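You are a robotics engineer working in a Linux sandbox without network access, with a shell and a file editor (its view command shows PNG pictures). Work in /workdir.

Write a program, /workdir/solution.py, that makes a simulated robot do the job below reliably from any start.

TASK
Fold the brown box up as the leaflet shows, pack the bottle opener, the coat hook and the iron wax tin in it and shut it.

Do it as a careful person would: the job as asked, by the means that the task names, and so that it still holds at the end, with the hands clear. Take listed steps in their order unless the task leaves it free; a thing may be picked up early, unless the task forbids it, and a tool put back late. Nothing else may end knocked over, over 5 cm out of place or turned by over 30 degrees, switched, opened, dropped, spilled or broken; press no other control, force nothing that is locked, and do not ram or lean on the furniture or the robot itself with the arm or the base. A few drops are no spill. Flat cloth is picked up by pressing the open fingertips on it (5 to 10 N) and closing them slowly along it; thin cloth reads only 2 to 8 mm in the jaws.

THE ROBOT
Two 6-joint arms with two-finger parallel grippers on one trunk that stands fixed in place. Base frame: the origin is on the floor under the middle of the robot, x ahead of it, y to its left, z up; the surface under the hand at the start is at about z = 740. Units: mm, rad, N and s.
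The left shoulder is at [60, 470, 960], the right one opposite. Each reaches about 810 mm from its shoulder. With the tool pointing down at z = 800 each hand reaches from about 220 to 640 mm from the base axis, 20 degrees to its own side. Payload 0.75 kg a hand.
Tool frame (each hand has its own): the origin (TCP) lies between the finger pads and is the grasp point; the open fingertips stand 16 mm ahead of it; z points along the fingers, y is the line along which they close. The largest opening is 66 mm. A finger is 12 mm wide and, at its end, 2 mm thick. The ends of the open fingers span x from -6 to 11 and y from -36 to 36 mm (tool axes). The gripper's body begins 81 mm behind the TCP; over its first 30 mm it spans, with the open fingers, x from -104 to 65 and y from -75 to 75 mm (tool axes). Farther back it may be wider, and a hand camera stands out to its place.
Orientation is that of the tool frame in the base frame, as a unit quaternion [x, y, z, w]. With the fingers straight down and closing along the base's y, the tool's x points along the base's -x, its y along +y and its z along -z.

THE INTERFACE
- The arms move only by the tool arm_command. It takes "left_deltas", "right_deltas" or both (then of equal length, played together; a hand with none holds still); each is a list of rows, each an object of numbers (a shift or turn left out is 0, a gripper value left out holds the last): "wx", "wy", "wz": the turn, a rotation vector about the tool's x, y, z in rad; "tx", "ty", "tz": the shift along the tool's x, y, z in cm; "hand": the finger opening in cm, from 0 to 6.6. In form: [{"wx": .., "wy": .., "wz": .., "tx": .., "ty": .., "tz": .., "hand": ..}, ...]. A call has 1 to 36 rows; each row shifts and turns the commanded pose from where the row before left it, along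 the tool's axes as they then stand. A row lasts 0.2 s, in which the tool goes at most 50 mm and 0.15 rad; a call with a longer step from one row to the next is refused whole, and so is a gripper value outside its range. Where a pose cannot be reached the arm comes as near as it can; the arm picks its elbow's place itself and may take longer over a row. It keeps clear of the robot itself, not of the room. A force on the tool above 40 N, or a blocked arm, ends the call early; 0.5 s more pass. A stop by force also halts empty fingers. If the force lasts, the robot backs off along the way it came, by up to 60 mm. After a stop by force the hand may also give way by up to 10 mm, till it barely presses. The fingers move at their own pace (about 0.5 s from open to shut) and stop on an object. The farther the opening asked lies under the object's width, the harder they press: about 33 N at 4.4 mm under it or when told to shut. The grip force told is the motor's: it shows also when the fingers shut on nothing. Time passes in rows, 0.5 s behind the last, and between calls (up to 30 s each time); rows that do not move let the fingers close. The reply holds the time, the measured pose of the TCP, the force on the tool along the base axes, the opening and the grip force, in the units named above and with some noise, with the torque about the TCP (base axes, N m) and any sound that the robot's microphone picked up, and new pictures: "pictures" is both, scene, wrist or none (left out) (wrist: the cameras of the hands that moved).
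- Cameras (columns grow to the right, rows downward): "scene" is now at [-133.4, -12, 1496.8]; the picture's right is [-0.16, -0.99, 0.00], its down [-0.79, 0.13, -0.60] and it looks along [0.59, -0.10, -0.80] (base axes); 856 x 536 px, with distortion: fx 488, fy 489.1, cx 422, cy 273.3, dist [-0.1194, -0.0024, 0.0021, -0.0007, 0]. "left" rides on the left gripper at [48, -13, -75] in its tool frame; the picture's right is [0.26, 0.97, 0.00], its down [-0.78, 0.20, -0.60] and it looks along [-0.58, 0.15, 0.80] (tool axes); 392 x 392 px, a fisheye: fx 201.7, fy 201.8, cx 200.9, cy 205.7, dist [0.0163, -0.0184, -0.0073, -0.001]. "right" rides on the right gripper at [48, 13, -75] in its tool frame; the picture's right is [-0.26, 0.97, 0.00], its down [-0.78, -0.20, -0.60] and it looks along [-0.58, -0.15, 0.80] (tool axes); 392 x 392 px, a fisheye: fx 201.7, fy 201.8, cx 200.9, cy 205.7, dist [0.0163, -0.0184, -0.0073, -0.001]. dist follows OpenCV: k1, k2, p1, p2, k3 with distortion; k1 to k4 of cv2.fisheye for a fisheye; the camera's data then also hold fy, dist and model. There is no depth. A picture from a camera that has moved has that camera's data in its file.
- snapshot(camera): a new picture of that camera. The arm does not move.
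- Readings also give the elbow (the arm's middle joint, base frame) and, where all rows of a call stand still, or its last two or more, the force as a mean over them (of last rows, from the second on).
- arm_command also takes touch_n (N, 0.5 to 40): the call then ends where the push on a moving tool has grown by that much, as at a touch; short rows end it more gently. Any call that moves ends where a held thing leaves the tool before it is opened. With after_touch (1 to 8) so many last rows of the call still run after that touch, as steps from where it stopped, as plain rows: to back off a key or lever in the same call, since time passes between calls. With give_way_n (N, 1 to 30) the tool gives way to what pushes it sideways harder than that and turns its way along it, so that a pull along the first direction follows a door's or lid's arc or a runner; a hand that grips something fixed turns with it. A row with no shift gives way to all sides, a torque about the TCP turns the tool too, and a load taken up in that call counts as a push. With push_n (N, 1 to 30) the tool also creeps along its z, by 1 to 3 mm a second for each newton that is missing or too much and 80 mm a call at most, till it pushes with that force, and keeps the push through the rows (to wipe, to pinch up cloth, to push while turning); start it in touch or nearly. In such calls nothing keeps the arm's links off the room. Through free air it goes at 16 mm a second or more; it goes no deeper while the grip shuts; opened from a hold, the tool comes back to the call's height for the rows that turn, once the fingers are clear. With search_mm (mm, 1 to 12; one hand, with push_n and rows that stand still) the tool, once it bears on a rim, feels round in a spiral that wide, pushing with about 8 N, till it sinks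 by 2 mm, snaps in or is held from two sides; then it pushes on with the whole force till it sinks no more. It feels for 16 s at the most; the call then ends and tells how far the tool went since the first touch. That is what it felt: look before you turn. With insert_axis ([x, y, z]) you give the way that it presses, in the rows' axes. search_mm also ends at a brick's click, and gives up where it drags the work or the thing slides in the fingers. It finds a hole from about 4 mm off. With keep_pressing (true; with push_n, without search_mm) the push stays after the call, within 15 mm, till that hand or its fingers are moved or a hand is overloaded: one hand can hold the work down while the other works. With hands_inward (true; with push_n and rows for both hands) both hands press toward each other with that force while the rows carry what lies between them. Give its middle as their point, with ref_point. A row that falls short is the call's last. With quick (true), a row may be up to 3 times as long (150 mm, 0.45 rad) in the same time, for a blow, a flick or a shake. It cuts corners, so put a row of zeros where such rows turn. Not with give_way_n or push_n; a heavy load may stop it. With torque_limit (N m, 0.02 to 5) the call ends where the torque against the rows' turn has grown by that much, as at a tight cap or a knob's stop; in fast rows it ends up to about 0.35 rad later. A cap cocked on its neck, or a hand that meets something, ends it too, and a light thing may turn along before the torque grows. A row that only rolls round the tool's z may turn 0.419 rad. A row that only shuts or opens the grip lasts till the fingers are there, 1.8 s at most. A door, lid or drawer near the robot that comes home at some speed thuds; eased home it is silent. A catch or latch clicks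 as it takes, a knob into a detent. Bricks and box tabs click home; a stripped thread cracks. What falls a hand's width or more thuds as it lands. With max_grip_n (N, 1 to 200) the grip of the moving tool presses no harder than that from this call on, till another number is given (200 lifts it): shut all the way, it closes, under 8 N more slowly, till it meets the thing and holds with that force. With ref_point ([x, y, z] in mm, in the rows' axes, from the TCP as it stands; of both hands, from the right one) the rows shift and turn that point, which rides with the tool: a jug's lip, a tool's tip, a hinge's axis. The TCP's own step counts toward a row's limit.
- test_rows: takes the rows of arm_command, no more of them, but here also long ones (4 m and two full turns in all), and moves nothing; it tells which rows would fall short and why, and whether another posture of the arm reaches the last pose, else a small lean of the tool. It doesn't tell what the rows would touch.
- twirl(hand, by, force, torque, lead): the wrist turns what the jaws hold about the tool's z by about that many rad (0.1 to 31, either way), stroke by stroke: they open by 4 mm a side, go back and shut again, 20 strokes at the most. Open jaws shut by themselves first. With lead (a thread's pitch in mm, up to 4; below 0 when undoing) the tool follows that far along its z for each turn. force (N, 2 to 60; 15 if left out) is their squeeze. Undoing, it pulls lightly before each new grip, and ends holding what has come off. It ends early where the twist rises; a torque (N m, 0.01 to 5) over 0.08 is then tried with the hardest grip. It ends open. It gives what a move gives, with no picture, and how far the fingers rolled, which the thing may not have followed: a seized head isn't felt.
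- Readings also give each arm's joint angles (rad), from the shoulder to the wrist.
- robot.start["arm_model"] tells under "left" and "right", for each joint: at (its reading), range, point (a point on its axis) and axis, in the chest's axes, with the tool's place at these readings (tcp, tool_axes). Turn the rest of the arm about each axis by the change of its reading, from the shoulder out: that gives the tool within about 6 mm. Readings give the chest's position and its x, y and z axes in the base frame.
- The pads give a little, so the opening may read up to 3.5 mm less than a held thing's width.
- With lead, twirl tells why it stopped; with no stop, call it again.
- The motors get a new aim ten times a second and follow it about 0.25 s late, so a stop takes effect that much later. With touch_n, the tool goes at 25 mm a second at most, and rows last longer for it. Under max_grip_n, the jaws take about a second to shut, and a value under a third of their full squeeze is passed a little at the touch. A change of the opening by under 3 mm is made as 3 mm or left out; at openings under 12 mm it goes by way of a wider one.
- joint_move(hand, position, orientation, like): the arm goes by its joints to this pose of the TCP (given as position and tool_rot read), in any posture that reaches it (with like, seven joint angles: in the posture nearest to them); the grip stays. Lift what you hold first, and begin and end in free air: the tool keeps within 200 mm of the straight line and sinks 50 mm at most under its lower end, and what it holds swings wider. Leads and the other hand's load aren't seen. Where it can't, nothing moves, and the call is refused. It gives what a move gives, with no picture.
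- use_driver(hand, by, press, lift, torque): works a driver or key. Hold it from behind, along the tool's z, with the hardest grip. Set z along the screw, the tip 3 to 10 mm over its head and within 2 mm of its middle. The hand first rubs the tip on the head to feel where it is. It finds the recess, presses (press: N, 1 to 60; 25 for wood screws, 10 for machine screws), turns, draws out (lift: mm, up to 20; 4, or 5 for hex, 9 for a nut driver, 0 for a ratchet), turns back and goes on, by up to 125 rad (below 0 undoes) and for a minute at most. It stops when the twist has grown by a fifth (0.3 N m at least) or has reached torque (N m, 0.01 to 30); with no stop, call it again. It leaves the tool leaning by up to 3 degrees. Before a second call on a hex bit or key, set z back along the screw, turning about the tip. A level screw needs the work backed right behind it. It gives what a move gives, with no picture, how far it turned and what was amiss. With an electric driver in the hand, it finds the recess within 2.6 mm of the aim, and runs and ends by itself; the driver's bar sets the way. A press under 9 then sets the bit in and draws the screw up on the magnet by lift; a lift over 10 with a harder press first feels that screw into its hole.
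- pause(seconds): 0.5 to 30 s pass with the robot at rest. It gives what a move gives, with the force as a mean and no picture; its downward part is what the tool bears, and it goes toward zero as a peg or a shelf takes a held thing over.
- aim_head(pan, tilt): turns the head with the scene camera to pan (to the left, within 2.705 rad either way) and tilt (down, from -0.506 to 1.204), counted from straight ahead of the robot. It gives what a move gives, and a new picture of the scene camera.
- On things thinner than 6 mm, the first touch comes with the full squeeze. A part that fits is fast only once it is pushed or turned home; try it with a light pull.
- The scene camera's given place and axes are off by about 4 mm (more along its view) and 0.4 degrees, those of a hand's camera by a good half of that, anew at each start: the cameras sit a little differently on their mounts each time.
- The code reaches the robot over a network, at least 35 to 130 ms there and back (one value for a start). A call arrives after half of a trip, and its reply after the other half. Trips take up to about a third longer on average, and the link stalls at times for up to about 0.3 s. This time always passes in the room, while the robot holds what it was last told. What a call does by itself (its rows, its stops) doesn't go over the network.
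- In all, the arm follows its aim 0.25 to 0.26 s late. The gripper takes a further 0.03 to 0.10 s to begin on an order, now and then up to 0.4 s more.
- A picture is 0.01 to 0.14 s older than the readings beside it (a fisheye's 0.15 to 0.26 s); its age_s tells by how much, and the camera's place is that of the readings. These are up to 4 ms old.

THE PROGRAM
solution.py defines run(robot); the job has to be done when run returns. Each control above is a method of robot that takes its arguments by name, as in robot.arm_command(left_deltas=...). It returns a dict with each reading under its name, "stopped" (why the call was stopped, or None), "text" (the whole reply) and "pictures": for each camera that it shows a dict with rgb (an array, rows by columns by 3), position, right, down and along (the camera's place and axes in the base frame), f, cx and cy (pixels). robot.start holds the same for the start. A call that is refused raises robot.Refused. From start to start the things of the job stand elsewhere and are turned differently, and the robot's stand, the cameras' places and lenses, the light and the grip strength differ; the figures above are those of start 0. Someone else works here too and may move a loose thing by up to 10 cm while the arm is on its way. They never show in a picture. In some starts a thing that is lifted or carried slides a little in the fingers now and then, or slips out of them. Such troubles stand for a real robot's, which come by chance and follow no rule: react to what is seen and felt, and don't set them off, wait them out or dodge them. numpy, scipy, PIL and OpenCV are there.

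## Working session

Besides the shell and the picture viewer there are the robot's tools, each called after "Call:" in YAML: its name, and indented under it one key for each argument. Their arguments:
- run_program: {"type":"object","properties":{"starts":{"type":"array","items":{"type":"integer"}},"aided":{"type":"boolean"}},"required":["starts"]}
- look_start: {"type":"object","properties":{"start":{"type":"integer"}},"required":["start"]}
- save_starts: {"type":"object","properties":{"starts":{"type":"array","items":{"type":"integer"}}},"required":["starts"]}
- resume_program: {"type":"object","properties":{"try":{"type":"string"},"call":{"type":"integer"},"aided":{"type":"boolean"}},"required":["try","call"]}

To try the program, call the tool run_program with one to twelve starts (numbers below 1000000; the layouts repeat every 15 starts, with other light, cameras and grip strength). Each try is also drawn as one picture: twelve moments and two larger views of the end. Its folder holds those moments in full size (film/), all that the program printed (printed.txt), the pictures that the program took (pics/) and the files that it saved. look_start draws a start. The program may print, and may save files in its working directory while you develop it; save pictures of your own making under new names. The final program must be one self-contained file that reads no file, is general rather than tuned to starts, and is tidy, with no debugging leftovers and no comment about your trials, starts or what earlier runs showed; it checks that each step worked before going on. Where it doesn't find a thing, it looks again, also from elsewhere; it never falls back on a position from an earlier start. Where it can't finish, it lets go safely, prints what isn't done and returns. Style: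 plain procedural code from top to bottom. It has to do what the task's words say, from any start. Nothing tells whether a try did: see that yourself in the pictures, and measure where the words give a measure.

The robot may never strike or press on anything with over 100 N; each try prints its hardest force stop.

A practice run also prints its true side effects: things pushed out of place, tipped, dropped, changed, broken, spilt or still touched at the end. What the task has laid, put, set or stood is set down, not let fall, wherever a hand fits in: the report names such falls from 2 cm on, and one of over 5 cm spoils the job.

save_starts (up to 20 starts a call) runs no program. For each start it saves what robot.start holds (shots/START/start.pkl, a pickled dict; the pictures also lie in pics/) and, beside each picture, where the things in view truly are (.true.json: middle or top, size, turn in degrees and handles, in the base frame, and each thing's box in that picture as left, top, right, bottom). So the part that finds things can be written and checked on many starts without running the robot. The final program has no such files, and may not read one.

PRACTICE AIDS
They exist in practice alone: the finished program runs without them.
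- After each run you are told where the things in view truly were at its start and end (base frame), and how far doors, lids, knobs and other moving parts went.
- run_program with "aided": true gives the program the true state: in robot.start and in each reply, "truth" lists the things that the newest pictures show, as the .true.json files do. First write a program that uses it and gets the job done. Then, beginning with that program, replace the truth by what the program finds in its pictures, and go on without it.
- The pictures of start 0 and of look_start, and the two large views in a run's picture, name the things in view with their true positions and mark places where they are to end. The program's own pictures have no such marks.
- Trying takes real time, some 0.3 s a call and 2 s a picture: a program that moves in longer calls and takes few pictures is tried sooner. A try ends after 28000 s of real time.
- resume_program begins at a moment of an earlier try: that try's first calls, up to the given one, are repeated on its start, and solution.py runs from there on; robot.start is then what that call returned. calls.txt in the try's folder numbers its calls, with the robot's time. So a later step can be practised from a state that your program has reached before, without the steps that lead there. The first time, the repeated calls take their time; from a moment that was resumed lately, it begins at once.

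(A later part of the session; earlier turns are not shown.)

```bash
cd /workdir; for s in 0 1; do echo "=== $s"; awk '/MARK 3/{p=1} p' runs/061_start$s/printed.txt | grep -v "^ [0-9]*[lr] " | cut -c1-200 | awk '{print} /Trouble in locking/{exit}' | head -60; done
```

```text
=== 0
MARK 3 call=82 t=105 
#85 seen 437 0.014 0.97 [434.5   9.4  -0.2] near:1.0 
#100 seen 390 0.016 0.96 [401.7 174.9  -0.3] box=400,177,1/-1/0
#115 seen 383 0.015 0.95 [391.  191.4   0.2] box=389,193,1/0/0
#122 level -2.5 0.5076815779335675 box=389,193,0/0/0
#129 held box=391,191,0/-1/0 near=52.9
#134 seen 359 0.012 0.89 [395.2 189.4  -0.9] near:20.7 box=394,191,0/-1/0 near=25.5
#143 held box=400,190,0/-2/0 near=76.1
#148 seen 339 0.013 0.89 [407.2 188.5  -1. ] near:44.2 box=406,190,0/-1/0 near=42.1
#161 held box=407,190,0/-2/0 nbe=-22.8 nfe=-22.9 near=144.9
#166 seen 317 0.015 0.84 [410.6 187.8  -1.4] near:87.3 box=409,190,0/-2/0 nbe=-6.7 nfe=-6.7 near=85.5
#169 seen 319 0.014 0.84 [410.5 187.7  -1.4] far:-0.1 
#178 seen 266 0.015 0.72 [363.  214.3  -0.3] box=362,216,1/0/0
#185 level -2.5 0.8528949856454346 box=363,217,0/0/0
#192 held box=364,214,0/2/0 far=7.9
#197 seen 348 0.015 0.90 [363.  213.7   1.8] far:7.1 box=361,216,1/2/0
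#206 held box=359,214,0/3/0 far=63.7
#211 seen 305 0.013 0.90 [359.2 215.7   1.8] far:24.3 box=358,218,0/1/0 far=34.0
#221 held box=345,218,0/2/0 far=75.0
#226 seen 294 0.013 0.90 [344.4 215.8   2.5] far:43.5 box=343,218,0/2/0 far=42.5
#239 held box=342,218,0/2/0 near=84.8 fbe=-17.1 ffe=-17.0 far=142.4
#244 seen 272 0.014 0.89 [340.8 217.9   2.5] far:85.9 box=339,220,0/2/0 fbe=-3.1 ffe=-2.9 far=84.5
MARK 4 call=244 t=405 
#247 seen 269 0.014 0.88 [340.7 217.9   2.5] near:62.3 far:85.9 
#262 seen 271 0.011 0.89 [374.2 119.1   0.7] box=373,121,1/0/0
#271 ear 2.2 box=372,121,1/1/0 front=-1.3 inner=0.8 ffe=118.2 far=88.9
#281 ear 2.5 front=-0.3 inner=0.1 fbe=118.3 ffe=67.5 far=87.8
#296 ear 2.5 box=372,121,2/1/0 back=-0.8 nfe=117.8 near=85.5 fbe=69.2 far=84.5
#306 ear 2.2 box=372,121,1/1/0 back=-0.1 nbe=118.8 nfe=65.9 near=87.0
MARK 5 call=313 t=572 box=372,120,1/0/0 nbe=69.5 near=84.0
#316 seen 299 0.014 0.84 [372.8 118.9   0.7] top:1.5 
#331 seen 307 0.015 0.91 [366.2 168.8   0.1] box=365,170,1/0/0
#338 level -2.5 0.5639736718787844 box=364,169,0/0/0
#345 held box=369,177,1/-2/0 inner=-0.9 top=4.6
#350 seen 330 0.013 0.89 [364.7 177.   -0.3] top:2.5 box=363,179,1/-1/0
#357 level -2.5 0.845098396416688 box=363,178,0/-1/0
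#364 held box=367,189,0/-3/0 inner=41.6 top=19.2
#369 seen 303 0.013 0.89 [366.3 188.5  -2.6] top:24.2 box=365,190,1/-3/0 inner=17.6 top=7.6
#379 held box=367,200,1/-4/0 inner=74.8
#384 seen 271 0.011 0.89 [367.8 201.   -4. ] top:49.2 box=367,203,1/-4/0 inner=42.4
#399 seen 246 0.014 0.89 [363.7 168.    0.4] box=363,170,1/0/0 inner=12.0 top=6.0
#409 held box=367,192,1/-2/0 inner=70.1 nbe=68.7 fbe=68.4 top=8.2
#414 seen 278 0.012 0.89 [366.9 195.8  -2.3] top:41.5 box=366,197,1/-2/0 inner=37.0 top=6.0
#426 held box=366,202,1/-2/0 inner=139.1 nfe=76.4 ffe=76.4 top=10.0
#431 seen 332 0.014 0.88 [365.9 197.6  -2. ] top:94.2 box=365,204,1/-2/0 inner=82.4 nfe=68.8 ffe=69.3
#434 seen 329 0.014 0.88 [365.9 197.8  -2. ] front:-0.4 
#449 seen 307 0.015 0.90 [360.7 169.6  -1.6] box=360,176,1/-2/0 far=83.8
#456 level -2.5 0.8113710287959748 
#463 held box=362,183,0/-4/0 front=42.8 inner=90.9 nfe=72.6 near=76.4 ffe=72.9 far=76.6 top=15.9
#468 seen 301 0.009 0.90 [365.4 180.   -3.1] front:13.2 box=361,183,1/-4/0 front=20.2 inner=82.7 nfe=68.8 ffe=69.3 top=9.3
#477 held box=362,191,0/-6/0 front=68.3 nfe=81.9 near=73.2 ffe=81.9 far=73.1
#482 seen 217 0.036 0.89 [368.9 197.3  -3.9] front:8.8 box=362,191,1/-6/0 front=36.7 inner=81.5 nfe=68.7 ffe=69.3
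 490 stop [0.7, -1.6, 2.7] [372.9, 121.1, 769.5] [322.1, -399.7, 998.7]
Trouble in creasing the front wall: the left arm was stopped on its way
#493 where ['crease_front:881', 'fold_over:786', 'curl:760', 'move:279', 'send:233'] box=364,202,0/-6/0 front=95.9 inner=63.5 nfe=117.8 near=69.6 ffe=117.0 far=70.2
#500 seen 27 0.322 0.66 [365.6 196.   -4.7] top:120.0 box=368,280,1/-9/0 front=54.7 inner=72.3 nfe=75.2 ffe=76.8
#500 seen 292 0.083 0.89 [373.9 276.5  -7.4] top:110.5 
#503 seen 348 0.011 0.96 [373.5 275.9  -7.5] front:54.9 
MARK 6 call=503 t=935 
#506 seen 340 0.010 0.96 [373.3 275.6  -7.6] front:55.3 
=== 1
MARK 3 call=81 t=103 
#84 seen 356 0.007 0.96 [425.8 104.6  31.1] near:0.4 
#99 seen 299 0.009 0.97 [398.4 179.1   5.1] box=397,179,1/5/0
#114 seen 292 0.010 0.96 [393.4 190.2   0.5] box=392,190,1/0/0
#124 level -7.0 0.25725749071102655 box=390,191,0/0/0
#131 held box=393,189,0/-2/0 near=58.2
#136 seen 295 0.007 0.91 [398.9 189.5  -1.2] near:28.7 box=397,189,1/-1/0 near=28.9
#147 held box=399,189,0/-2/0 near=134.6
#152 seen 332 0.008 0.88 [402.8 189.2  -1.5] near:79.9 box=401,189,0/-2/0 near=79.4
#155 seen 332 0.009 0.88 [402.8 189.3  -1.5] far:0.4 
#164 seen 287 0.009 0.77 [367.7 214.6  -0.2] box=366,215,1/0/0
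#170 level -3.0 0.29707049363560145 box=367,215,0/0/0
#175 held box=368,213,0/2/0 far=4.9
#180 seen 321 0.007 0.96 [366.4 211.9   1.5] far:5.1 box=365,212,0/1/0
#189 held box=366,212,0/2/0
#194 seen 314 0.008 0.95 [365.5 213.6   1.5] far:5.6 box=364,214,0/1/0
#203 held box=365,213,0/3/0
#208 seen 319 0.007 0.95 [363.7 214.3   1.8] far:5.5 box=362,215,0/2/0
#217 held box=359,214,0/3/0 far=9.8
#222 seen 306 0.007 0.96 [357.8 215.2   1.8] far:9.9 box=356,216,0/2/0
#231 held box=349,215,0/3/0 near=78.6 far=13.8
#236 seen 328 0.007 0.95 [348.4 215.2   2.7] far:13.3 box=347,216,0/3/0
#245 held box=337,215,0/4/0 far=60.8
#250 seen 269 0.009 0.93 [336.9 215.2   4.4] far:41.1 box=335,216,0/4/0 far=32.3
#259 seen 231 0.008 0.77 [368.  214.3   0.5] box=367,214,1/0/0 near=79.5
#271 held box=358,215,0/1/0 far=128.3
#276 seen 292 0.008 0.96 [357.  215.5   0.7] far:77.2 box=355,216,0/1/0 far=75.5
MARK 4 call=276 t=467 
#279 seen 302 0.008 0.96 [356.9 215.4   0.7] near:87.1 far:77.2 
#288 seen 166 0.012 0.77 [371.6 117.5   0.3] box=372,117,1/1/0
#297 ear 2.3 box=373,116,4/1/2 back=-1.4 front=1.0 ffe=117.7 far=83.2
#307 ear 2.6 box=373,117,1/1/0 back=0.0 front=-0.1 fbe=117.8 ffe=68.8 far=82.1
#322 ear 2.3 box=373,116,2/1/1 back=-0.9 nfe=117.6 near=84.1 fbe=68.9 far=75.5
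#332 ear 2.6 box=373,116,1/1/0 back=-0.0 nbe=119.0 nfe=66.0 near=84.8
MARK 5 call=339 t=613 box=372,117,1/1/0 nbe=69.3 near=79.8
#342 seen 260 0.011 0.87 [373.9 117.5   0.9] top:2.2 
#351 seen 147 0.016 0.77 [362.5 169.9  -1. ] box=365,169,1/0/0
#358 level -2.5 0.26181434421721406 box=365,168,1/0/0
#365 held box=369,175,1/-2/0 inner=-1.3 top=2.9
#370 seen 304 0.009 0.92 [370.  177.3  -2.2] top:0.9 box=368,177,1/-2/0
#375 level -3.5 0.35515919411579944 
#382 held box=372,187,1/-5/0 inner=47.6 top=13.4
#387 seen 277 0.011 0.92 [372.2 187.8  -3.9] top:23.9 box=370,186,1/-4/0 inner=21.9 top=5.3
#396 held box=372,196,1/-5/0 inner=74.1 top=8.8
#401 seen 261 0.010 0.92 [372.3 199.3  -5.1] top:39.7 box=371,198,1/-5/0 inner=40.4 top=4.5
#410 seen 118 0.016 0.76 [361.8 170.6  -0.8] box=364,169,1/0/0
 421 stop [0.1, -1.8, 2.3] [375.4, 69.3, 766.0] [330.1, -408.9, 999.0]
 424 stop [-0.1, -1.2, 1.7] [376.0, 69.4, 764.8] [329.5, -409.2, 997.9]
Trouble in creasing the front wall: the left arm was stopped on its way
#424 where ['crease_front:880', 'fold_over:786', 'curl:766', 'move:279', 'send:233'] box=365,174,0/0/0 inner=131.0 nfe=71.9 ffe=71.9 top=8.7
#431 seen 270 0.011 0.96 [366.4 205.4  -0.7] top:77.7 box=365,205,1/-1/0 front=1.1 inner=74.7 nfe=68.5 fbe=68.2 ffe=68.5 top=7.5
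#440 seen 131 0.016 0.75 [361.8 169.4  -0.1] box=365,170,1/0/0
#453 held box=364,171,1/1/0 front=-0.2 inner=145.9 nfe=78.2 near=79.1 ffe=78.2 far=74.6
#458 seen 290 0.012 0.91 [366.4 165.6   1.1] top:97.5 inner=87.0 nfe=68.8 ffe=68.7
#461 seen 287 0.012 0.91 [366.4 165.6   1.1] front:-0.1 
#468 level -2.5 0.37717030699377574 box=364,171,0/1/0
#475 held box=367,175,0/-1/0 front=44.5 inner=92.9 nfe=72.1 near=74.8 ffe=71.9 far=73.4 top=10.9
#480 seen 292 0.005 0.92 [368.9 173.   -0.5] front:10.3 box=366,174,1/-1/0 front=20.9 inner=87.3 nfe=68.8 ffe=68.7 top=7.3
#489 held box=368,179,0/-2/0 front=62.9 inner=84.4 nfe=79.3 near=70.6 ffe=80.4 far=69.8
#494 seen 249 0.024 0.90 [370.  185.9  -0. ] front:6.0 box=366,181,1/0/0 front=33.9 inner=87.4 nfe=68.7 ffe=68.7
```

```bash
cd /workdir; grep -n "top" runs/045_start0/printed.txt | cut -c1-220 | head -40
```

```text
25: 146 stop [-0.4, -0.1, 7.2] [338.0, 184.0, 766.1] [323.6, -401.5, 1005.5]
26: 146l [-72 10 6] e[-4 1 3] F7 g10.9/5 box=403,178,0/-2/0 nbe=-4.3 nfe=-4.2 near=136.4 stopped in row 2 (left hand): the force on the tool passed its limit at 40 N (the readings are from after the stop); the commanded 
106: 300l [5 -147 8] e[-0 1 -1] F10 g58.8/6 box=364,162,0/-2/0 inner=7.0 top=7.6
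107: 301l [5 -145 13] e[-1 3 -1] F10 g57.1/6 box=365,165,0/-3/0 inner=12.5 top=13.0
108: 302l [5 -142 17] e[-1 3 -1] F11 g54.3/6 box=366,166,0/-3/0 inner=14.4 top=21.3
109: 303l [5 -137 22] e[-1 -0 -1] F21 g50.1/6 box=368,168,0/-4/0 inner=15.7 top=31.1
110: 305l [5 -148 23] e[-1 -1 0] F1 g66.1/0 box=366,170,1/-4/0 inner=1.2 top=11.4
113: 317l [5 -147 16] e[0 5 -2] F9 g55.7/6 box=369,173,1/-5/0 inner=11.6 top=26.2
114: 318l [5 -137 23] e[0 0 -1] F20 g50.1/7 box=371,176,1/-6/0 inner=16.9 top=41.9
115: 320l [5 -148 24] e[-0 -1 -0] F2 g65.8/0 box=370,179,1/-6/0 inner=3.8 top=19.8
119: 332l [5 -145 16] e[-2 5 -3] F8 g51.5/4 box=373,184,1/-7/0 inner=10.9 top=31.9
120: 333l [5 -134 22] e[-1 -1 -1] F21 g46.8/7 box=374,187,0/-8/0 inner=18.8 top=45.9
121: 335l [5 -146 24] e[0 -0 0] F1 g66.1/0 box=374,190,1/-8/0 inner=6.2 top=23.1
125: 347l [5 -143 14] e[-1 4 -2] F9 g49.3/4 box=376,193,0/-9/0 inner=13.9 top=37.8
126: 348l [5 -132 20] e[-2 -2 -1] F20 g43.7/8 box=378,196,0/-10/0 inner=21.1 top=51.5
129: 351l [5 -145 23] e[-0 -1 0] F1 g66.1/0 box=378,201,1/-10/0 inner=8.9 top=27.3
133: 363l [5 -141 15] e[-2 7 -3] F6 g45.9/4 box=379,207,1/-10/0 inner=15.6 nbe=67.6 fbe=66.5 top=41.7
134: 364l [5 -128 19] e[-2 -0 -1] F21 g40.3/5 box=381,213,0/-11/0 inner=24.4 top=52.7
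137: 367l [5 -142 23] e[-1 -1 -0] F1 g65.8/0 box=381,216,1/-11/0 inner=11.5 ffe=64.0 top=28.4
141: 379l [5 -138 14] e[-1 8 -4] F10 g42.0/0 box=382,215,0/-11/0 inner=22.4 nfe=65.6 top=55.2
142: 380l [5 -125 17] e[-2 -0 -0] F23 g40.0/0 box=382,215,1/-11/0 top=74.6
143: 381l [5 -121 14] e[-1 -0 -0] F24 g28.6/0 inner=24.8 top=86.9
144: 382l [5 -117 10] e[-1 -0 0] F23 g18.2/0 ffe=64.7 top=98.1
145: 383 stop [-0.2, -0.3, 4.6] [371.1, 106.5, 765.9] [325.1, -400.4, 1001.5]
146: 383l [5 -113 6] e[-1 -2 2] F5 g12.6/2 inner=13.5 nfe=76.0 near=85.0 ffe=76.4 top=117.4 stopped in row 2 (left hand): the held thing left the tool; the commanded pose is now the measured one
147: 386l [5 -113 6] e[-1 -2 1] F25 g8.7/1 box=382,216,0/-11/0 inner=10.1 nfe=84.4 ffe=84.4 top=132.5
148: 388l [5 -140 23] e[1 -2 -0] F0 g66.1/0 box=383,218,1/-11/0 inner=12.3 nfe=66.3 near=84.2 ffe=64.7 far=83.5 top=77.6
150:MARK inner call=393 box=383,218,1/-11/0 inner=12.3 nbe=67.5 nfe=66.3 near=84.2 fbe=66.4 ffe=64.7 far=83.5 top=77.6
155: 402l [5 -101 2] e[-0 2 0] F10 g58.5/7 top=87.4
156: 403l [5 -96 8] e[-1 1 -1] F10 g57.7/9 box=384,219,0/-12/0 front=13.5 top=89.0
159: 406l [5 -87 22] e[-0 1 -1] F26 g52.9/7 front=49.4 inner=10.0 nfe=78.3 near=77.2 ffe=78.3 top=86.3
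160: 408l [5 -98 23] e[-1 0 -4] F-0 g66.1/0 box=387,224,1/-14/0 front=24.1 inner=10.8 nfe=66.3 ffe=64.7 top=78.0
162:MARK lifted call=413 box=387,224,1/-14/0 front=24.1 inner=10.8 nbe=67.5 nfe=66.3 near=77.2 fbe=66.4 ffe=64.7 far=77.2 top=78.0
167:MARK held call=425 box=366,101,0/0/0 front=18.1 inner=10.8 nbe=67.5 nfe=67.8 near=85.0 fbe=66.4 ffe=64.6 far=77.2 top=77.8
173: 431r [-0 -76 58] e[1 -1 -2] F-5 g66.1/1 front=50.3 nfe=74.4 near=73.7 ffe=73.4 top=75.4
174: 432r [0 -67 62] e[1 -1 -1] F3 g65.8/2 front=65.6 nfe=81.8 near=73.0 ffe=82.3 top=67.1
175: 433r [0 -58 65] e[1 -1 0] F3 g65.8/2 front=78.6 inner=10.6 nfe=95.1 ffe=95.6 top=61.1
176: 434r [0 -61 59] e[1 1 2] F4 g60.2/1 front=80.2 nfe=96.5 near=73.7 ffe=96.9 top=60.1
179: 437r [0 -61 60] e[0 -3 -4] F2 g52.6/0 nfe=92.0 near=75.7 ffe=92.2 far=75.6 top=63.1
180: 438r [0 -60 50] e[0 2 3] F4 g47.6/1 front=83.1 inner=13.3 nfe=101.8 near=79.7 ffe=101.9 far=79.7 top=67.9
```

```bash
cd /workdir; for s in 3 5 8 12; do echo "=== $s"; awk '/MARK 3/{p=1} p' runs/061_start$s/printed.txt | grep -v "^ [0-9]*[lr] " | sed -e 's/seen [0-9]* [0-9.]* [0-9.]* \[[^]]*\]/seen/' -e 's/\(level -*[0-9.]* [0-9]\...\)[0-9]*/\1/' -e 's/ [nf][fb]e=[-0-9.]*//g' | grep -v " ear " | cut -c1-130 | awk '{print} /Trouble in locking/{exit}' | tr '\n' '|' | sed 's/ |/|/g'; echo; done
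```

```text
=== 3
MARK 3 call=82 t=100|#85 seen near:0.4|#100 seen box=397,182,1/-1/0|#107 level -2.5 0.44 box=397,182,0/-1/0|#114 held box=399,180,0/-2/0 near=55.4|#119 seen near:21.8 box=399,181,1/-2/0 near=26.9|#128 held box=399,181,0/-2/0 near=104.9|#133 seen near:60.4 box=401,182,1/-2/0 near=59.2|#146 held box=401,182,0/-3/0 near=145.8|#151 seen near:87.7 box=402,182,1/-3/0 near=86.2|#154 seen far:-0.2|#163 seen box=364,211,1/-1/0|#172 level -3.0 0.73 box=365,212,0/-1/0|#178 held box=364,210,0/1/0 far=7.6|#183 seen far:7.3 box=362,210,0/1/0|#192 held box=360,209,0/2/0 far=63.1|#197 seen far:45.2 box=357,210,1/2/0 far=33.6|#210 held box=356,210,0/2/0 far=141.8|#215 seen far:85.8 box=354,212,0/2/0 far=83.7|MARK 4 call=215 t=333|#218 seen near:61.9 far:85.8|#233 seen box=373,116,1/0/0|MARK 5 call=284 t=495 near=85.2|#287 seen top:-0.3|#302 seen box=364,166,1/0/0|#310 level -2.0 0.46 box=364,166,0/0/0|#317 held box=369,175,1/-3/0 inner=-1.1 top=7.2|#322 seen top:5.5 box=367,178,1/-3/0|#331 held box=372,189,1/-5/0 inner=40.2 top=21.4|#336 seen top:22.6 box=370,189,1/-5/0 inner=18.1 top=8.1|#345 held box=374,202,1/-8/0 inner=73.1 top=12.4|#350 seen top:45.4 box=373,203,1/-8/0 inner=39.8 top=7.8|#365 seen box=361,164,1/-1/0 front=-1.1 inner=11.9 top=6.5|#375 held box=365,188,1/-3/0 front=-0.3 inner=69.0 top=8.1|#380 seen top:38.7 box=364,191,1/-3/0 inner=36.1 top=6.4|#392 held box=362,194,1/-2/0 inner=136.5 top=12.1|#397 seen top:92.4 box=362,196,1/-2/0 inner=80.6 top=10.6|#400 seen front:-0.1|#415 seen box=360,169,1/-2/0|#423 level -2.0 0.47 box=360,169,0/-2/0|#430 held box=363,178,0/-5/0 front=43.0 inner=88.4 near=76.6 far=77.1 top=16.7|#435 seen front:14.0 box=362,177,1/-4/0 front=19.7 inner=80.9 top=10.5|#444 held box=365,186,0/-6/0 front=63.4 near=72.8 far=72.8 top=12.9|#449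 seen front:14.2 box=364,187,1/-6/0 front=33.3 top=10.6|MARK 6 call=449 t=806|#452 seen front:14.1|#467 seen box=351,97,1/-6/0|#482 seen box=346,95,1/-6/0|#497 seen box=352,96,1/-6/0|#512 seen box=346,96,1/-5/0|Trouble in locking the front wall: the box does not slide to its place|
=== 5
MARK 3 call=82 t=101|#85 seen near:0.3|#100 seen box=392,182,1/-3/0|#107 level -2.5 0.53 box=392,182,0/-3/0|#113 held box=388,183,0/-3/0|#118 seen near:0.4 box=393,182,0/-3/0|#125 level -2.5 0.42 box=393,183,0/-3/0|#131 held box=390,183,0/-3/0 near=10.6|#136 seen near:8.7 box=395,182,0/-3/0|#145 held near=69.2|#150 seen near:39.2 box=396,183,1/-3/0 near=37.5|#162 held box=402,181,0/-4/0 near=135.5| 163 stop [1.2, -0.8, 2.9] [330.8, 191.5, 759.4] [324.8, -400.4, 1000.3]|#170 seen near:80.5 box=384,183,1/-4/0 near=78.9|#173 seen far:0.5|#182 seen box=365,218,0/-1/0|#189 level -2.5 0.68 box=366,218,0/-1/0|#195 held box=366,216,0/1/0 far=3.7|#200 seen far:3.6 box=364,215,0/1/0|#207 level -2.5 0.73 box=364,216,0/1/0|#213 held box=357,214,0/3/0 near=78.2 far=8.8|#218 seen far:8.9 box=354,213,0/2/0|#227 held box=348,211,0/4/0 far=11.7|#232 seen far:12.0 box=344,212,0/3/0|#241 held box=334,211,0/5/0 far=61.0|#246 seen far:36.2 box=333,212,1/4/0 far=32.4|#255 seen box=368,218,1/0/0 near=78.9|#265 held box=352,219,0/0/0 far=74.4|#270 seen far:42.1 box=350,220,1/0/0 far=42.0|#283 held box=350,220,0/0/0 near=78.2 far=140.3|#288 seen far:84.2 box=348,220,0/0/0 far=83.1|MARK 4 call=288 t=458|#291 seen near:73.2 far:84.3|#300 seen box=374,118,1/1/0 near=78.9|MARK 5 call=351 t=605 box=374,117,0/1/0 near=79.1|#354 seen top:1.3|#363 seen box=366,174,1/0/0|#369 level -3.0 0.30 box=366,173,0/0/0|#376 held box=371,182,0/-3/0 inner=45.3 top=13.9|#381 seen top:21.6 box=370,184,1/-3/0 inner=20.3 top=3.8|#390 held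 box=372,194,0/-5/0 inner=71.5 top=9.8|#395 seen top:40.7 box=371,196,1/-5/0 inner=38.7 top=4.4|#407 held box=370,199,1/-4/0 inner=140.5 top=6.8|#412 seen top:92.5 box=370,201,1/-5/0 inner=83.2|#415 seen front:-0.5|#424 seen box=365,178,0/0/0|#432 level -2.0 0.72|#439 held box=368,184,0/-2/0 front=42.9 inner=90.9 near=75.0 far=76.7 top=10.7|#444 seen front:13.8 box=368,184,1/-2/0 front=19.6 inner=83.5 top=7.1|#453 held box=369,189,0/-3/0 front=69.0 inner=81.0 near=69.8 far=72.5|#458 seen front:11.9 box=368,190,1/-3/0 front=37.1|#467 held box=368,193,0/-3/0 front=107.7 inner=63.2 near=63.6 far=63.7|#472 seen front:59.6 box=366,196,0/-2/0 front=60.5 inner=68.2 far=67.2|MARK 6 call=472 t=819|#475 seen front:59.7|#484 seen box=358,167,1/3/0 front=47.5 top=5.4|#484 seen|#493 seen box=369,114,1/0/0 near=79.3| 511 stop [-0.6, 0.4, 1.3] [372.7, 154.0, 758.3] [378.8, 57.2, 806.8]|Trouble in locking the front wall: the right arm was stopped on its way|
=== 8
MARK 3 call=82 t=98|#85 seen near:0.2|#100 seen box=389,194,1/-1/0|#110 level -7.0 0.57 box=389,194,0/-1/0|#117 held box=390,191,0/-2/0 near=59.2|#122 seen near:26.6 box=393,192,1/-2/0 near=28.7|#134 held box=394,191,0/-2/0 near=137.5|#139 seen near:82.1 box=396,191,0/-2/0 near=81.2|#142 seen far:0.7|#151 seen box=364,218,1/-1/0|#157 level -3.0 0.46 box=365,219,0/-1/0|#162 held box=362,216,0/1/0 far=7.0|#167 seen far:7.6 box=359,216,0/1/0|#176 held far=58.6|#181 seen far:40.0 box=352,218,0/1/0 far=30.7|#194 held box=351,218,0/1/0 far=140.1|#199 seen far:84.3 box=349,220,0/1/0 far=82.8|MARK 4 call=199 t=297|#202 seen near:64.0 far:84.5|#217 seen box=374,123,1/0/0|MARK 5 call=268 t=458 box=374,123,1/0/0 near=80.9|#271 seen top:0.0|#286 seen box=365,173,1/1/0|#293 level -2.5 0.84 box=365,171,0/1/0 top=0.8|#300 held box=370,183,0/-2/0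 inner=53.5 top=5.9|#305 seen top:22.0 box=370,186,1/-2/0 inner=25.1 top=-0.4|#314 held box=370,189,1/-2/0 inner=86.2 top=3.6|#319 seen top:46.6 box=364,192,1/0/0 inner=48.0 top=1.0|#332 held box=362,194,1/1/0 inner=148.9 top=3.9|#337 seen top:93.4 box=362,195,1/1/0 inner=88.7 top=1.5|#340 seen front:-0.4|#355 seen box=366,176,1/1/0|#362 level -2.5 0.57 box=366,175,0/1/0|#369 held box=369,180,0/-2/0 front=44.2 inner=100.5 near=75.4 far=76.0 top=4.4|#374 seen front:11.3 box=368,180,1/-2/0 front=18.4 inner=89.0 top=1.5|#383 held box=370,183,0/-3/0 front=61.4 near=71.4 far=72.3|#388 seen front:15.7 box=369,184,1/-3/0 front=32.6|MARK 6 call=388 t=676|#391 seen front:16.1|#406 seen box=361,102,1/-3/0 front=31.5| 423 stop [1.2, -0.3, 0.4] [366.6, 156.0, 757.7] [371.6, 46.0, 805.5]|Trouble in locking the front wall: the right arm was stopped on its way|
=== 12
MARK 3 call=82 t=101|#85 seen near:0.5|#100 seen box=397,179,1/1/0|#115 seen box=388,196,1/1/0|#125 level -7.0 0.36 box=388,197,0/1/0|#132 held box=389,195,0/-1/0 near=59.9|#137 seen near:29.8 box=392,195,0/0/0 near=29.8| 148 stop [1.6, 0.8, 4.8] [322.4, 200.6, 760.1] [326.1, -400.5, 999.6]|#152 held box=398,194,0/-1/0 near=135.3|#157 seen near:80.7 box=400,194,0/-1/0 near=79.5|#160 seen far:0.6|#169 seen box=364,214,1/-1/0|#175 level -3.0 0.41 box=365,214,0/-1/0|#182 held box=363,212,0/1/0 far=7.8|#187 seen far:7.7 box=362,212,0/1/0|#196 held box=353,211,0/2/0 far=51.0|#201 seen far:24.0 box=351,213,0/2/0 far=25.8|#210 held box=341,213,0/3/0 near=78.8 far=69.8|#215 seen far:39.9 box=339,214,0/3/0 far=38.1|#227 held box=331,214,0/3/0 far=130.7|#232 seen far:77.4 box=328,215,1/3/0 far=75.8|MARK 4 call=232 t=371|#235 seen near:60.0 far:77.3|#250 seen box=375,119,1/1/0|MARK 5 call=301 t=535 box=375,120,1/1/0 near=80.0|#304 seen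 top:1.5|#319 seen box=365,168,1/0/0|#326 level -2.5 0.50 box=365,168,0/0/0|#333 held box=368,172,1/-2/0 inner=-1.2 top=3.4|#338 seen top:3.1 box=364,175,1/0/0 front=-0.4|#345 level -2.5 0.59 box=364,174,0/0/0|#352 held box=368,184,1/-3/0 inner=43.9 top=17.2|#357 seen top:23.5 box=367,185,1/-2/0 inner=18.9 top=5.6|#366 held box=370,195,1/-4/0 inner=70.6 top=10.4|#371 seen top:39.6 box=370,199,1/-4/0 inner=37.9 top=5.0|#386 seen box=363,168,1/1/0 inner=12.0| 397 stop [0.6, -1.5, 3.0] [372.8, 64.3, 761.4] [325.2, -400.3, 1000.1]|#401 held box=363,172,0/0/0 inner=116.8 near=79.1 top=10.4|#406 seen top:75.6 box=363,178,1/0/0 inner=69.5 top=7.9|#419 held box=365,186,0/1/0 inner=121.0 far=75.2 top=12.0|#424 seen top:76.2 box=365,194,0/0/0 inner=70.2 top=8.0|#437 held box=367,201,0/0/0 inner=129.8 top=11.9|#442 seen top:82.7 box=367,208,0/0/0 inner=74.9 top=8.4|#445 seen front:1.5|#460 seen box=360,172,1/0/0|#472 level -4.5 0.90|#476 held box=360,210,0/-1/0 inner=84.3 top=9.9|#481 seen front:63.8 box=360,210,1/-1/0 inner=74.9 top=8.3|MARK 6 call=481 t=862|#484 seen front:67.7|#499 seen box=361,145,0/0/0|Trouble in locking the front wall: the front wall's tabs did not click home|
```

```bash
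cd /workdir; ls runs/045_start0 | head -20; sed -n 96,150p runs/045_start0/printed.txt | cut -c1-150; grep -n "def curl" -A62 runs/045_start0/solution.py | cut -c1-190 | sed -n 1,64p
```

```text
0102_seen.pkl
0121_seen.pkl
0135_seen.pkl
0152_seen.pkl
0169_seen.pkl
0178_seen.pkl
0197_seen.pkl
0211_seen.pkl
0229_seen.pkl
0238_seen.pkl
0290_seen.pkl
0310_seen.pkl
0325_seen.pkl
0340_seen.pkl
0356_seen.pkl
0372_seen.pkl
0393_seen.pkl
0413_seen.pkl
0422_seen.pkl
calls.txt
 279r [46 -170 8] e[-1 -1 -2] F-4 g5.0/0 box=369,118,1/0/0
 284l [-93 -0 27] e[0 0 -1] F2 g2.2/18 box=366,118,0/0/0 near=89.2
 285l [-92 0 28] e[-0 -0 0] F-4 g2.2/18 box=362,161,1/-1/0
 286l [-92 0 27] e[-0 1 0] F-3 g24.1/0 near=85.8
#290 seen 327 [363.2 158.5  -0.4] 
MARK ears call=290 box=362,161,1/-1/0 nbe=68.3 nfe=66.3 near=85.8 fbe=67.2 ffe=64.7 far=84.7
 295l [5 -151 1] e[1 -1 1] F21 g64.7/0 box=362,160,1/-1/0
 296l [5 -151 1] e[1 -1 0] F12 g65.0/0 box=361,160,0/-1/0
#297 level -2.5 0.49314407700865104 
 299l [5 -151 2] e[1 2 0] F12 g59.4/8 box=362,160,1/-1/0
 300l [5 -147 8] e[-0 1 -1] F10 g58.8/6 box=364,162,0/-2/0 inner=7.0 top=7.6
 301l [5 -145 13] e[-1 3 -1] F10 g57.1/6 box=365,165,0/-3/0 inner=12.5 top=13.0
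 302l [5 -142 17] e[-1 3 -1] F11 g54.3/6 box=366,166,0/-3/0 inner=14.4 top=21.3
 303l [5 -137 22] e[-1 -0 -1] F21 g50.1/6 box=368,168,0/-4/0 inner=15.7 top=31.1
 305l [5 -148 23] e[-1 -1 0] F1 g66.1/0 box=366,170,1/-4/0 inner=1.2 top=11.4
#310 seen 335 [368.1 167.9  -3.4] 
 314l [5 -150 2] e[1 0 -0] F24 g66.1/0 box=366,170,0/-4/0
 317l [5 -147 16] e[0 5 -2] F9 g55.7/6 box=369,173,1/-5/0 inner=11.6 top=26.2
 318l [5 -137 23] e[0 0 -1] F20 g50.1/7 box=371,176,1/-6/0 inner=16.9 top=41.9
 320l [5 -148 24] e[-0 -1 -0] F2 g65.8/0 box=370,179,1/-6/0 inner=3.8 top=19.8
#325 seen 346 [371.7 177.4  -5.8] 
 329l [5 -149 2] e[-0 1 -0] F23 g65.5/0 box=370,179,0/-6/0
 331l [5 -149 2] e[-0 0 -0] F23 g64.1/5 box=370,178,1/-6/0
 332l [5 -145 16] e[-2 5 -3] F8 g51.5/4 box=373,184,1/-7/0 inner=10.9 top=31.9
 333l [5 -134 22] e[-1 -1 -1] F21 g46.8/7 box=374,187,0/-8/0 inner=18.8 top=45.9
 335l [5 -146 24] e[0 -0 0] F1 g66.1/0 box=374,190,1/-8/0 inner=6.2 top=23.1
#340 seen 358 [375.6 187.8  -7.6] 
 344l [5 -147 2] e[-0 -0 -0] F22 g65.5/0 box=374,190,0/-8/0
 346l [5 -147 2] e[0 1 -0] F22 g61.6/6 box=374,189,0/-8/0
 347l [5 -143 14] e[-1 4 -2] F9 g49.3/4 box=376,193,0/-9/0 inner=13.9 top=37.8
 348l [5 -132 20] e[-2 -2 -1] F20 g43.7/8 box=378,196,0/-10/0 inner=21.1 top=51.5
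 349l [5 -127 15] e[-1 -7 4] F23 g43.4/9 box=378,197,1/-10/0
#350 held box=378,197,0/-10/0
 351l [5 -145 23] e[-0 -1 0] F1 g66.1/0 box=378,201,1/-10/0 inner=8.9 top=27.3
#356 seen 357 [379.7 199.2  -9.4] 
 360l [5 -144 2] e[0 1 -0] F20 g65.8/0 box=378,201,0/-10/0
 362l [5 -144 2] e[0 1 -0] F21 g64.1/4 box=378,200,1/-10/0
 363l [5 -141 15] e[-2 7 -3] F6 g45.9/4 box=379,207,1/-10/0 inner=15.6 nbe=67.6 fbe=66.5 top=41.7
 364l [5 -128 19] e[-2 -0 -1] F21 g40.3/5 box=381,213,0/-11/0 inner=24.4 top=52.7
 365l [5 -123 14] e[-1 -5 4] F24 g40.0/10 box=381,213,1/-11/0 inner=25.1
#366 held box=381,213,0/-11/0
 367l [5 -142 23] e[-1 -1 -0] F1 g65.8/0 box=381,216,1/-11/0 inner=11.5 ffe=64.0 top=28.4
#372 seen 345 [383.2 214.1 -10.7] 
 376l [5 -143 2] e[-0 -0 -0] F22 g66.1/1 box=381,216,0/-11/0
 378l [5 -143 2] e[0 2 -0] F23 g60.8/4 box=382,215,1/-11/0
 379l [5 -138 14] e[-1 8 -4] F10 g42.0/0 box=382,215,0/-11/0 inner=22.4 nfe=65.6 top=55.2
 380l [5 -125 17] e[-2 -0 -0] F23 g40.0/0 box=382,215,1/-11/0 top=74.6
 381l [5 -121 14] e[-1 -0 -0] F24 g28.6/0 inner=24.8 top=86.9
 382l [5 -117 10] e[-1 -0 0] F23 g18.2/0 ffe=64.7 top=98.1
 383 stop [-0.2, -0.3, 4.6] [371.1, 106.5, 765.9] [325.1, -400.4, 1001.5]
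 383l [5 -113 6] e[-1 -2 2] F5 g12.6/2 inner=13.5 nfe=76.0 near=85.0 ffe=76.4 top=117.4 stopped in row 2 (left hand): the held thing left the tool; th
 386l [5 -113 6] e[-1 -2 1] F25 g8.7/1 box=382,216,0/-11/0 inner=10.1 nfe=84.4 ffe=84.4 top=132.5
 388l [5 -140 23] e[1 -2 -0] F0 g66.1/0 box=383,218,1/-11/0 inner=12.3 nfe=66.3 near=84.2 ffe=64.7 far=83.5 top=77.6
#393 seen 396 [384.3 217.9 -10.8] 
MARK inner call=393 box=383,218,1/-11/0 inner=12.3 nbe=67.5 nfe=66.3 near=84.2 fbe=66.4 ffe=64.7 far=83.5 top=77.6
691:def curl(arm, name, along, inset, stage):
692-    """Pin the flat card `inset` mm inside a crease with one finger, take the edge beyond the crease with the
693-    other one and roll the hand: stage 0 lifts a flat panel, 1 bends it further, 2 squeezes it right over."""
694-    _, crease, (du, dv), _ = PANELS[name]
695-    pin, turn, roll = -(du + dv), -90 * abs(du), (44, 46, 43)[stage]
696-    at = on_box(crease[0] - inset * du + along * abs(dv), crease[1] - inset * dv + along * abs(du), CARD)
697-
698-    inward = about_z(box.pose[2]) @ vec(-du, -dv, 0) * 2
699-
700-    def rolled(angle, lean):
701-        return turned(about_z(box.pose[2]) @ vec(dv, -du, 0) * angle) @ box_axes(turn, -abs(lean * dv), lean * abs(du))
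702-
703-    lean = least_lean(arm, lambda lean: [(at - rolled(angle, lean) @ vec(0, 33 * pin, 0), rolled(angle, lean)) for angle in (-7.5, roll)])
704-    at[2] += 5.5 * np.sin(np.radians(abs(lean)))
705-    swing(arm, at + vec(0, 0, 85) - 3 * inward, rolled(5, lean), OPEN, pin)
706-    move(arm, dict(at=at + vec(0, 0, 8) - 3 * inward, axes=rolled(-2.5, lean)), finger=pin, pace=20)
707-    learn_trim(arm)
708-    move(arm, dict(at=at + vec(0, 0, 4)), finger=pin, pace=4)
709-    move(arm, dict(at=at), dict(push=press(17)), finger=pin, pace=4)
710-    if stage == 0:
711-        # Roll the outer finger down onto the table, then back till it has just left it.
712-        angle, lowest = -2.5, np.inf
713-        while angle > -7 and read_tip(arm, -pin)[2] < lowest - 0.45:
714-            angle, lowest = angle - 1, read_tip(arm, -pin)[2]
715-            move(arm, dict(at=at, axes=rolled(angle, lean)), finger=pin)
716-        while angle < 0 and read_tip(arm, -pin)[2] < lowest + 0.25:
717-            angle, lowest = angle + 0.5, min(lowest, read_tip(arm, -pin)[2])
718-            move(arm, dict(at=at, axes=rolled(angle, lean)), finger=pin)
719-        dev("level", angle, read_tip(arm, -pin)[2] - lowest)
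720-    move(arm, dict(push=press(17) + inward), finger=pin)
721-    send(arm, [dict(hand=(inset + 18) / 10), {}, {}], max_grip_n=(9, 6, 6)[stage])
722-    for angle in (10, 20, 30, roll) if stage == 0 else (roll / 2, roll):
723-        arm.gap = read_gap(arm)
724-        move(arm, dict(at=at, axes=rolled(angle, lean)), finger=pin, pace=(2.5, 3, 4)[stage])
725-        if stage == 0 and read_gap(arm) < inset + 26:
726-            break
727-    while stage == 2 and read_gap(arm) > 10.5:
728-        before = arm.gap = read_gap(arm)
729-        move(arm, dict(at=at, gap=max(before - 9, 7.5)), finger=pin, max_grip_n=10)
730-        if read_gap(arm) > before - 2:
731-            break
732-    job.reply = job.robot.pause(seconds=(1, 4, 8)[stage])
733-    dev("held")
734-    gap = arm.gap = read_gap(arm)
735-    move(arm, dict(at=at, push=press(7)), dict(gap=OPEN), dict(axes=rolled(roll / 2, lean), at=at + vec(0, 0, 8), push=press(0)), finger=pin, pace=7)
736-    rise(arm, 90)
737-    return gap
738-
739-
740-def fold_over(name, along, length, goal):
741-    """Curl a panel in strokes till it stays folded by `goal` degrees."""
742-    for _ in range(9):
743-        fold = fold_of(name)
744-        if fold >= goal:
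745-            return
746-        inset = min(60 - length * np.cos(np.radians(max(fold - 6, 0))), 22)
747-        attempt(curl, left, name, along, inset, int(fold > 5) + int(fold > 24))
748-        relocate(left, folds=[name])
749-    raise Trouble(f"the {name} panel does not stay folded")
750-
751-
752-def fold_ear(arm, s, t):
753-    """Take an ear between the fingers, turn it in far beyond square and let it set."""
```

```bash
cd /workdir; sed -n 1,62p runs/045_start0/printed.txt | cut -c1-110 | grep -v seen
```

```text
 95l [-0 0 3] e[-1 -0 -0] F15 g3.9/0 box=384,101,0/-1/0
 96l [5 90 3] e[-3 -5 -1] F3 g3.9/0 box=389,175,0/0/0
 97l [7 94 3] e[-4 -5 -1] F4 g3.9/0 box=390,179,0/0/0
 107l [-113 10 1] e[0 1 0] F12 g65.2/0 box=390,180,0/0/0
#109 level -2.5 0.7135075336701675 
 112l [-109 10 8] e[0 2 -1] F22 g58.0/6 box=390,179,0/-1/0 near=14.3
 113l [-107 10 13] e[1 1 -1] F25 g56.8/8 box=391,178,0/-1/0 near=25.5
 114l [-105 10 17] e[2 2 -1] F26 g55.7/8 box=392,178,0/-2/0 near=37.0
 115l [-100 10 22] e[2 1 -1] F30 g53.5/6 box=392,177,0/-2/0 near=52.4
 117l [-111 10 23] e[1 -1 -0] F-3 g66.1/0 box=394,177,0/-2/0 near=24.8
 127l [-111 10 2] e[4 -1 -1] F18 g58.5/4 box=393,177,0/-2/0
 128l [-105 10 14] e[1 0 -3] F20 g47.3/9 near=53.1
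 129l [-95 10 20] e[-4 0 -2] F30 g42.0/5 near=77.9
#130 held box=394,177,0/-2/0
 131l [-109 10 24] e[1 -1 0] F-3 g65.8/0 box=404,178,1/-1/0 near=43.4
 139l [-102 10 2] e[0 0 -0] F18 g65.8/1 box=404,178,0/-1/0
 141l [-102 10 2] e[8 1 -0] F14 g44.8/5 box=402,178,0/-1/0 near=53.9
 142l [-90 10 11] e[1 1 -2] F22 g38.4/0 near=83.6
 143l [-84 10 16] e[-1 1 -1] F31 g36.4/0 box=402,178,0/-2/0 near=102.3
 144l [-80 10 12] e[-0 1 -1] F30 g24.1/0 near=117.3
 145l [-75 10 8] e[-1 1 -0] F31 g14.3/0 near=134.3
 146 stop [-0.4, -0.1, 7.2] [338.0, 184.0, 766.1] [323.6, -401.5, 1005.5]
 146l [-72 10 6] e[-4 1 3] F7 g10.9/5 box=403,178,0/-2/0 nbe=-4.3 nfe=-4.2 near=136.4 stopped in row 2 (left h
#146 STOPPED 
 147l [-76 11 9] e[1 -2 2] F1 g22.7/0 box=409,176,0/-1/0 nbe=-1.0 nfe=-1.0 near=117.4
 148l [-10 6 84] e[3 -2 9] F0 g23.0/0 box=449,177,0/3/0 near=73.4
 158l [-102 10 2] e[9 0 -0] F13 g40.3/2 box=446,178,0/3/0
 159l [-88 10 10] e[-2 1 -1] F26 g37.5/0 near=85.3
 160l [-83 10 16] e[-1 0 -1] F30 g36.1/0 box=447,177,0/2/0 near=102.8
 161l [-79 10 12] e[0 -0 -1] F30 g23.5/0 box=448,177,0/2/0 near=118.0
 162l [-75 10 8] e[-0 -0 -0] F28 g13.7/2 nbe=-3.2 nfe=-3.2 near=136.2
 163l [-72 10 6] e[-1 -1 2] F33 g12.6/9 box=450,177,0/2/0 nbe=-9.8 nfe=-9.8 near=139.9
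#164 held box=451,176,0/2/0 nbe=-21.6 nfe=-21.7 near=144.0
 165l [-100 10 23] e[-0 -1 1] F-3 g65.5/0 box=453,178,0/2/0 nbe=-7.0 nfe=-7.0 near=85.2
 172l [-93 0 27] e[-0 0 -2] F1 g2.2/18 box=450,178,1/2/0 near=89.6
 173l [-92 -0 28] e[0 -1 -1] F-3 g2.2/17 box=363,216,1/0/0
 174l [-92 0 28] e[-1 1 0] F-2 g24.4/0 box=362,216,1/0/0 near=85.3
 182l [113 10 2] e[1 -1 -1] F23 g66.1/0 box=362,216,0/0/0
 183l [113 10 1] e[1 -2 -0] F20 g65.2/0 box=363,216,0/0/0
#185 level -4.0 0.30033850946199436 
 187l [113 10 1] e[1 -1 0] F10 g54.3/8 box=362,216,0/0/0
 188l [107 10 8] e[-1 1 -1] F10 g52.4/7 box=353,215,0/1/0 far=13.7
 189l [105 10 12] e[-2 1 -1] F11 g51.2/8 box=352,214,0/2/0 far=23.9
 190l [102 10 16] e[-1 1 -1] F11 g49.3/6 far=33.4
 191l [98 10 20] e[1 1 -1] F20 g46.5/6 box=351,214,0/2/0 far=45.4
 193l [111 10 23] e[1 1 -1] F2 g65.5/0 box=348,216,0/2/0 far=20.2
 203l [112 10 2] e[-3 -0 -1] F24 g57.1/6 box=349,216,0/2/0
 204l [105 10 14] e[-3 1 -1] F9 g52.1/5 box=347,214,0/4/0 far=53.2
 205l [97 10 22] e[-2 0 -2] F21 g45.4/4 far=81.0
 207l [109 10 24] e[1 -0 -1] F2 g66.1/0 box=345,215,1/4/0 far=45.2
 215l [102 10 2] e[1 -1 -1] F21 g66.1/0 box=345,215,0/4/0
 217l [102 10 2] e[-2 -1 -1] F23 g58.5/3 box=346,215,0/4/0
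 218l [97 10 14] e[-7 -0 -4] F10 g40.6/0 far=83.7
 219l [84 10 17] e[1 0 -1] F21 g38.6/0 far=102.1
```

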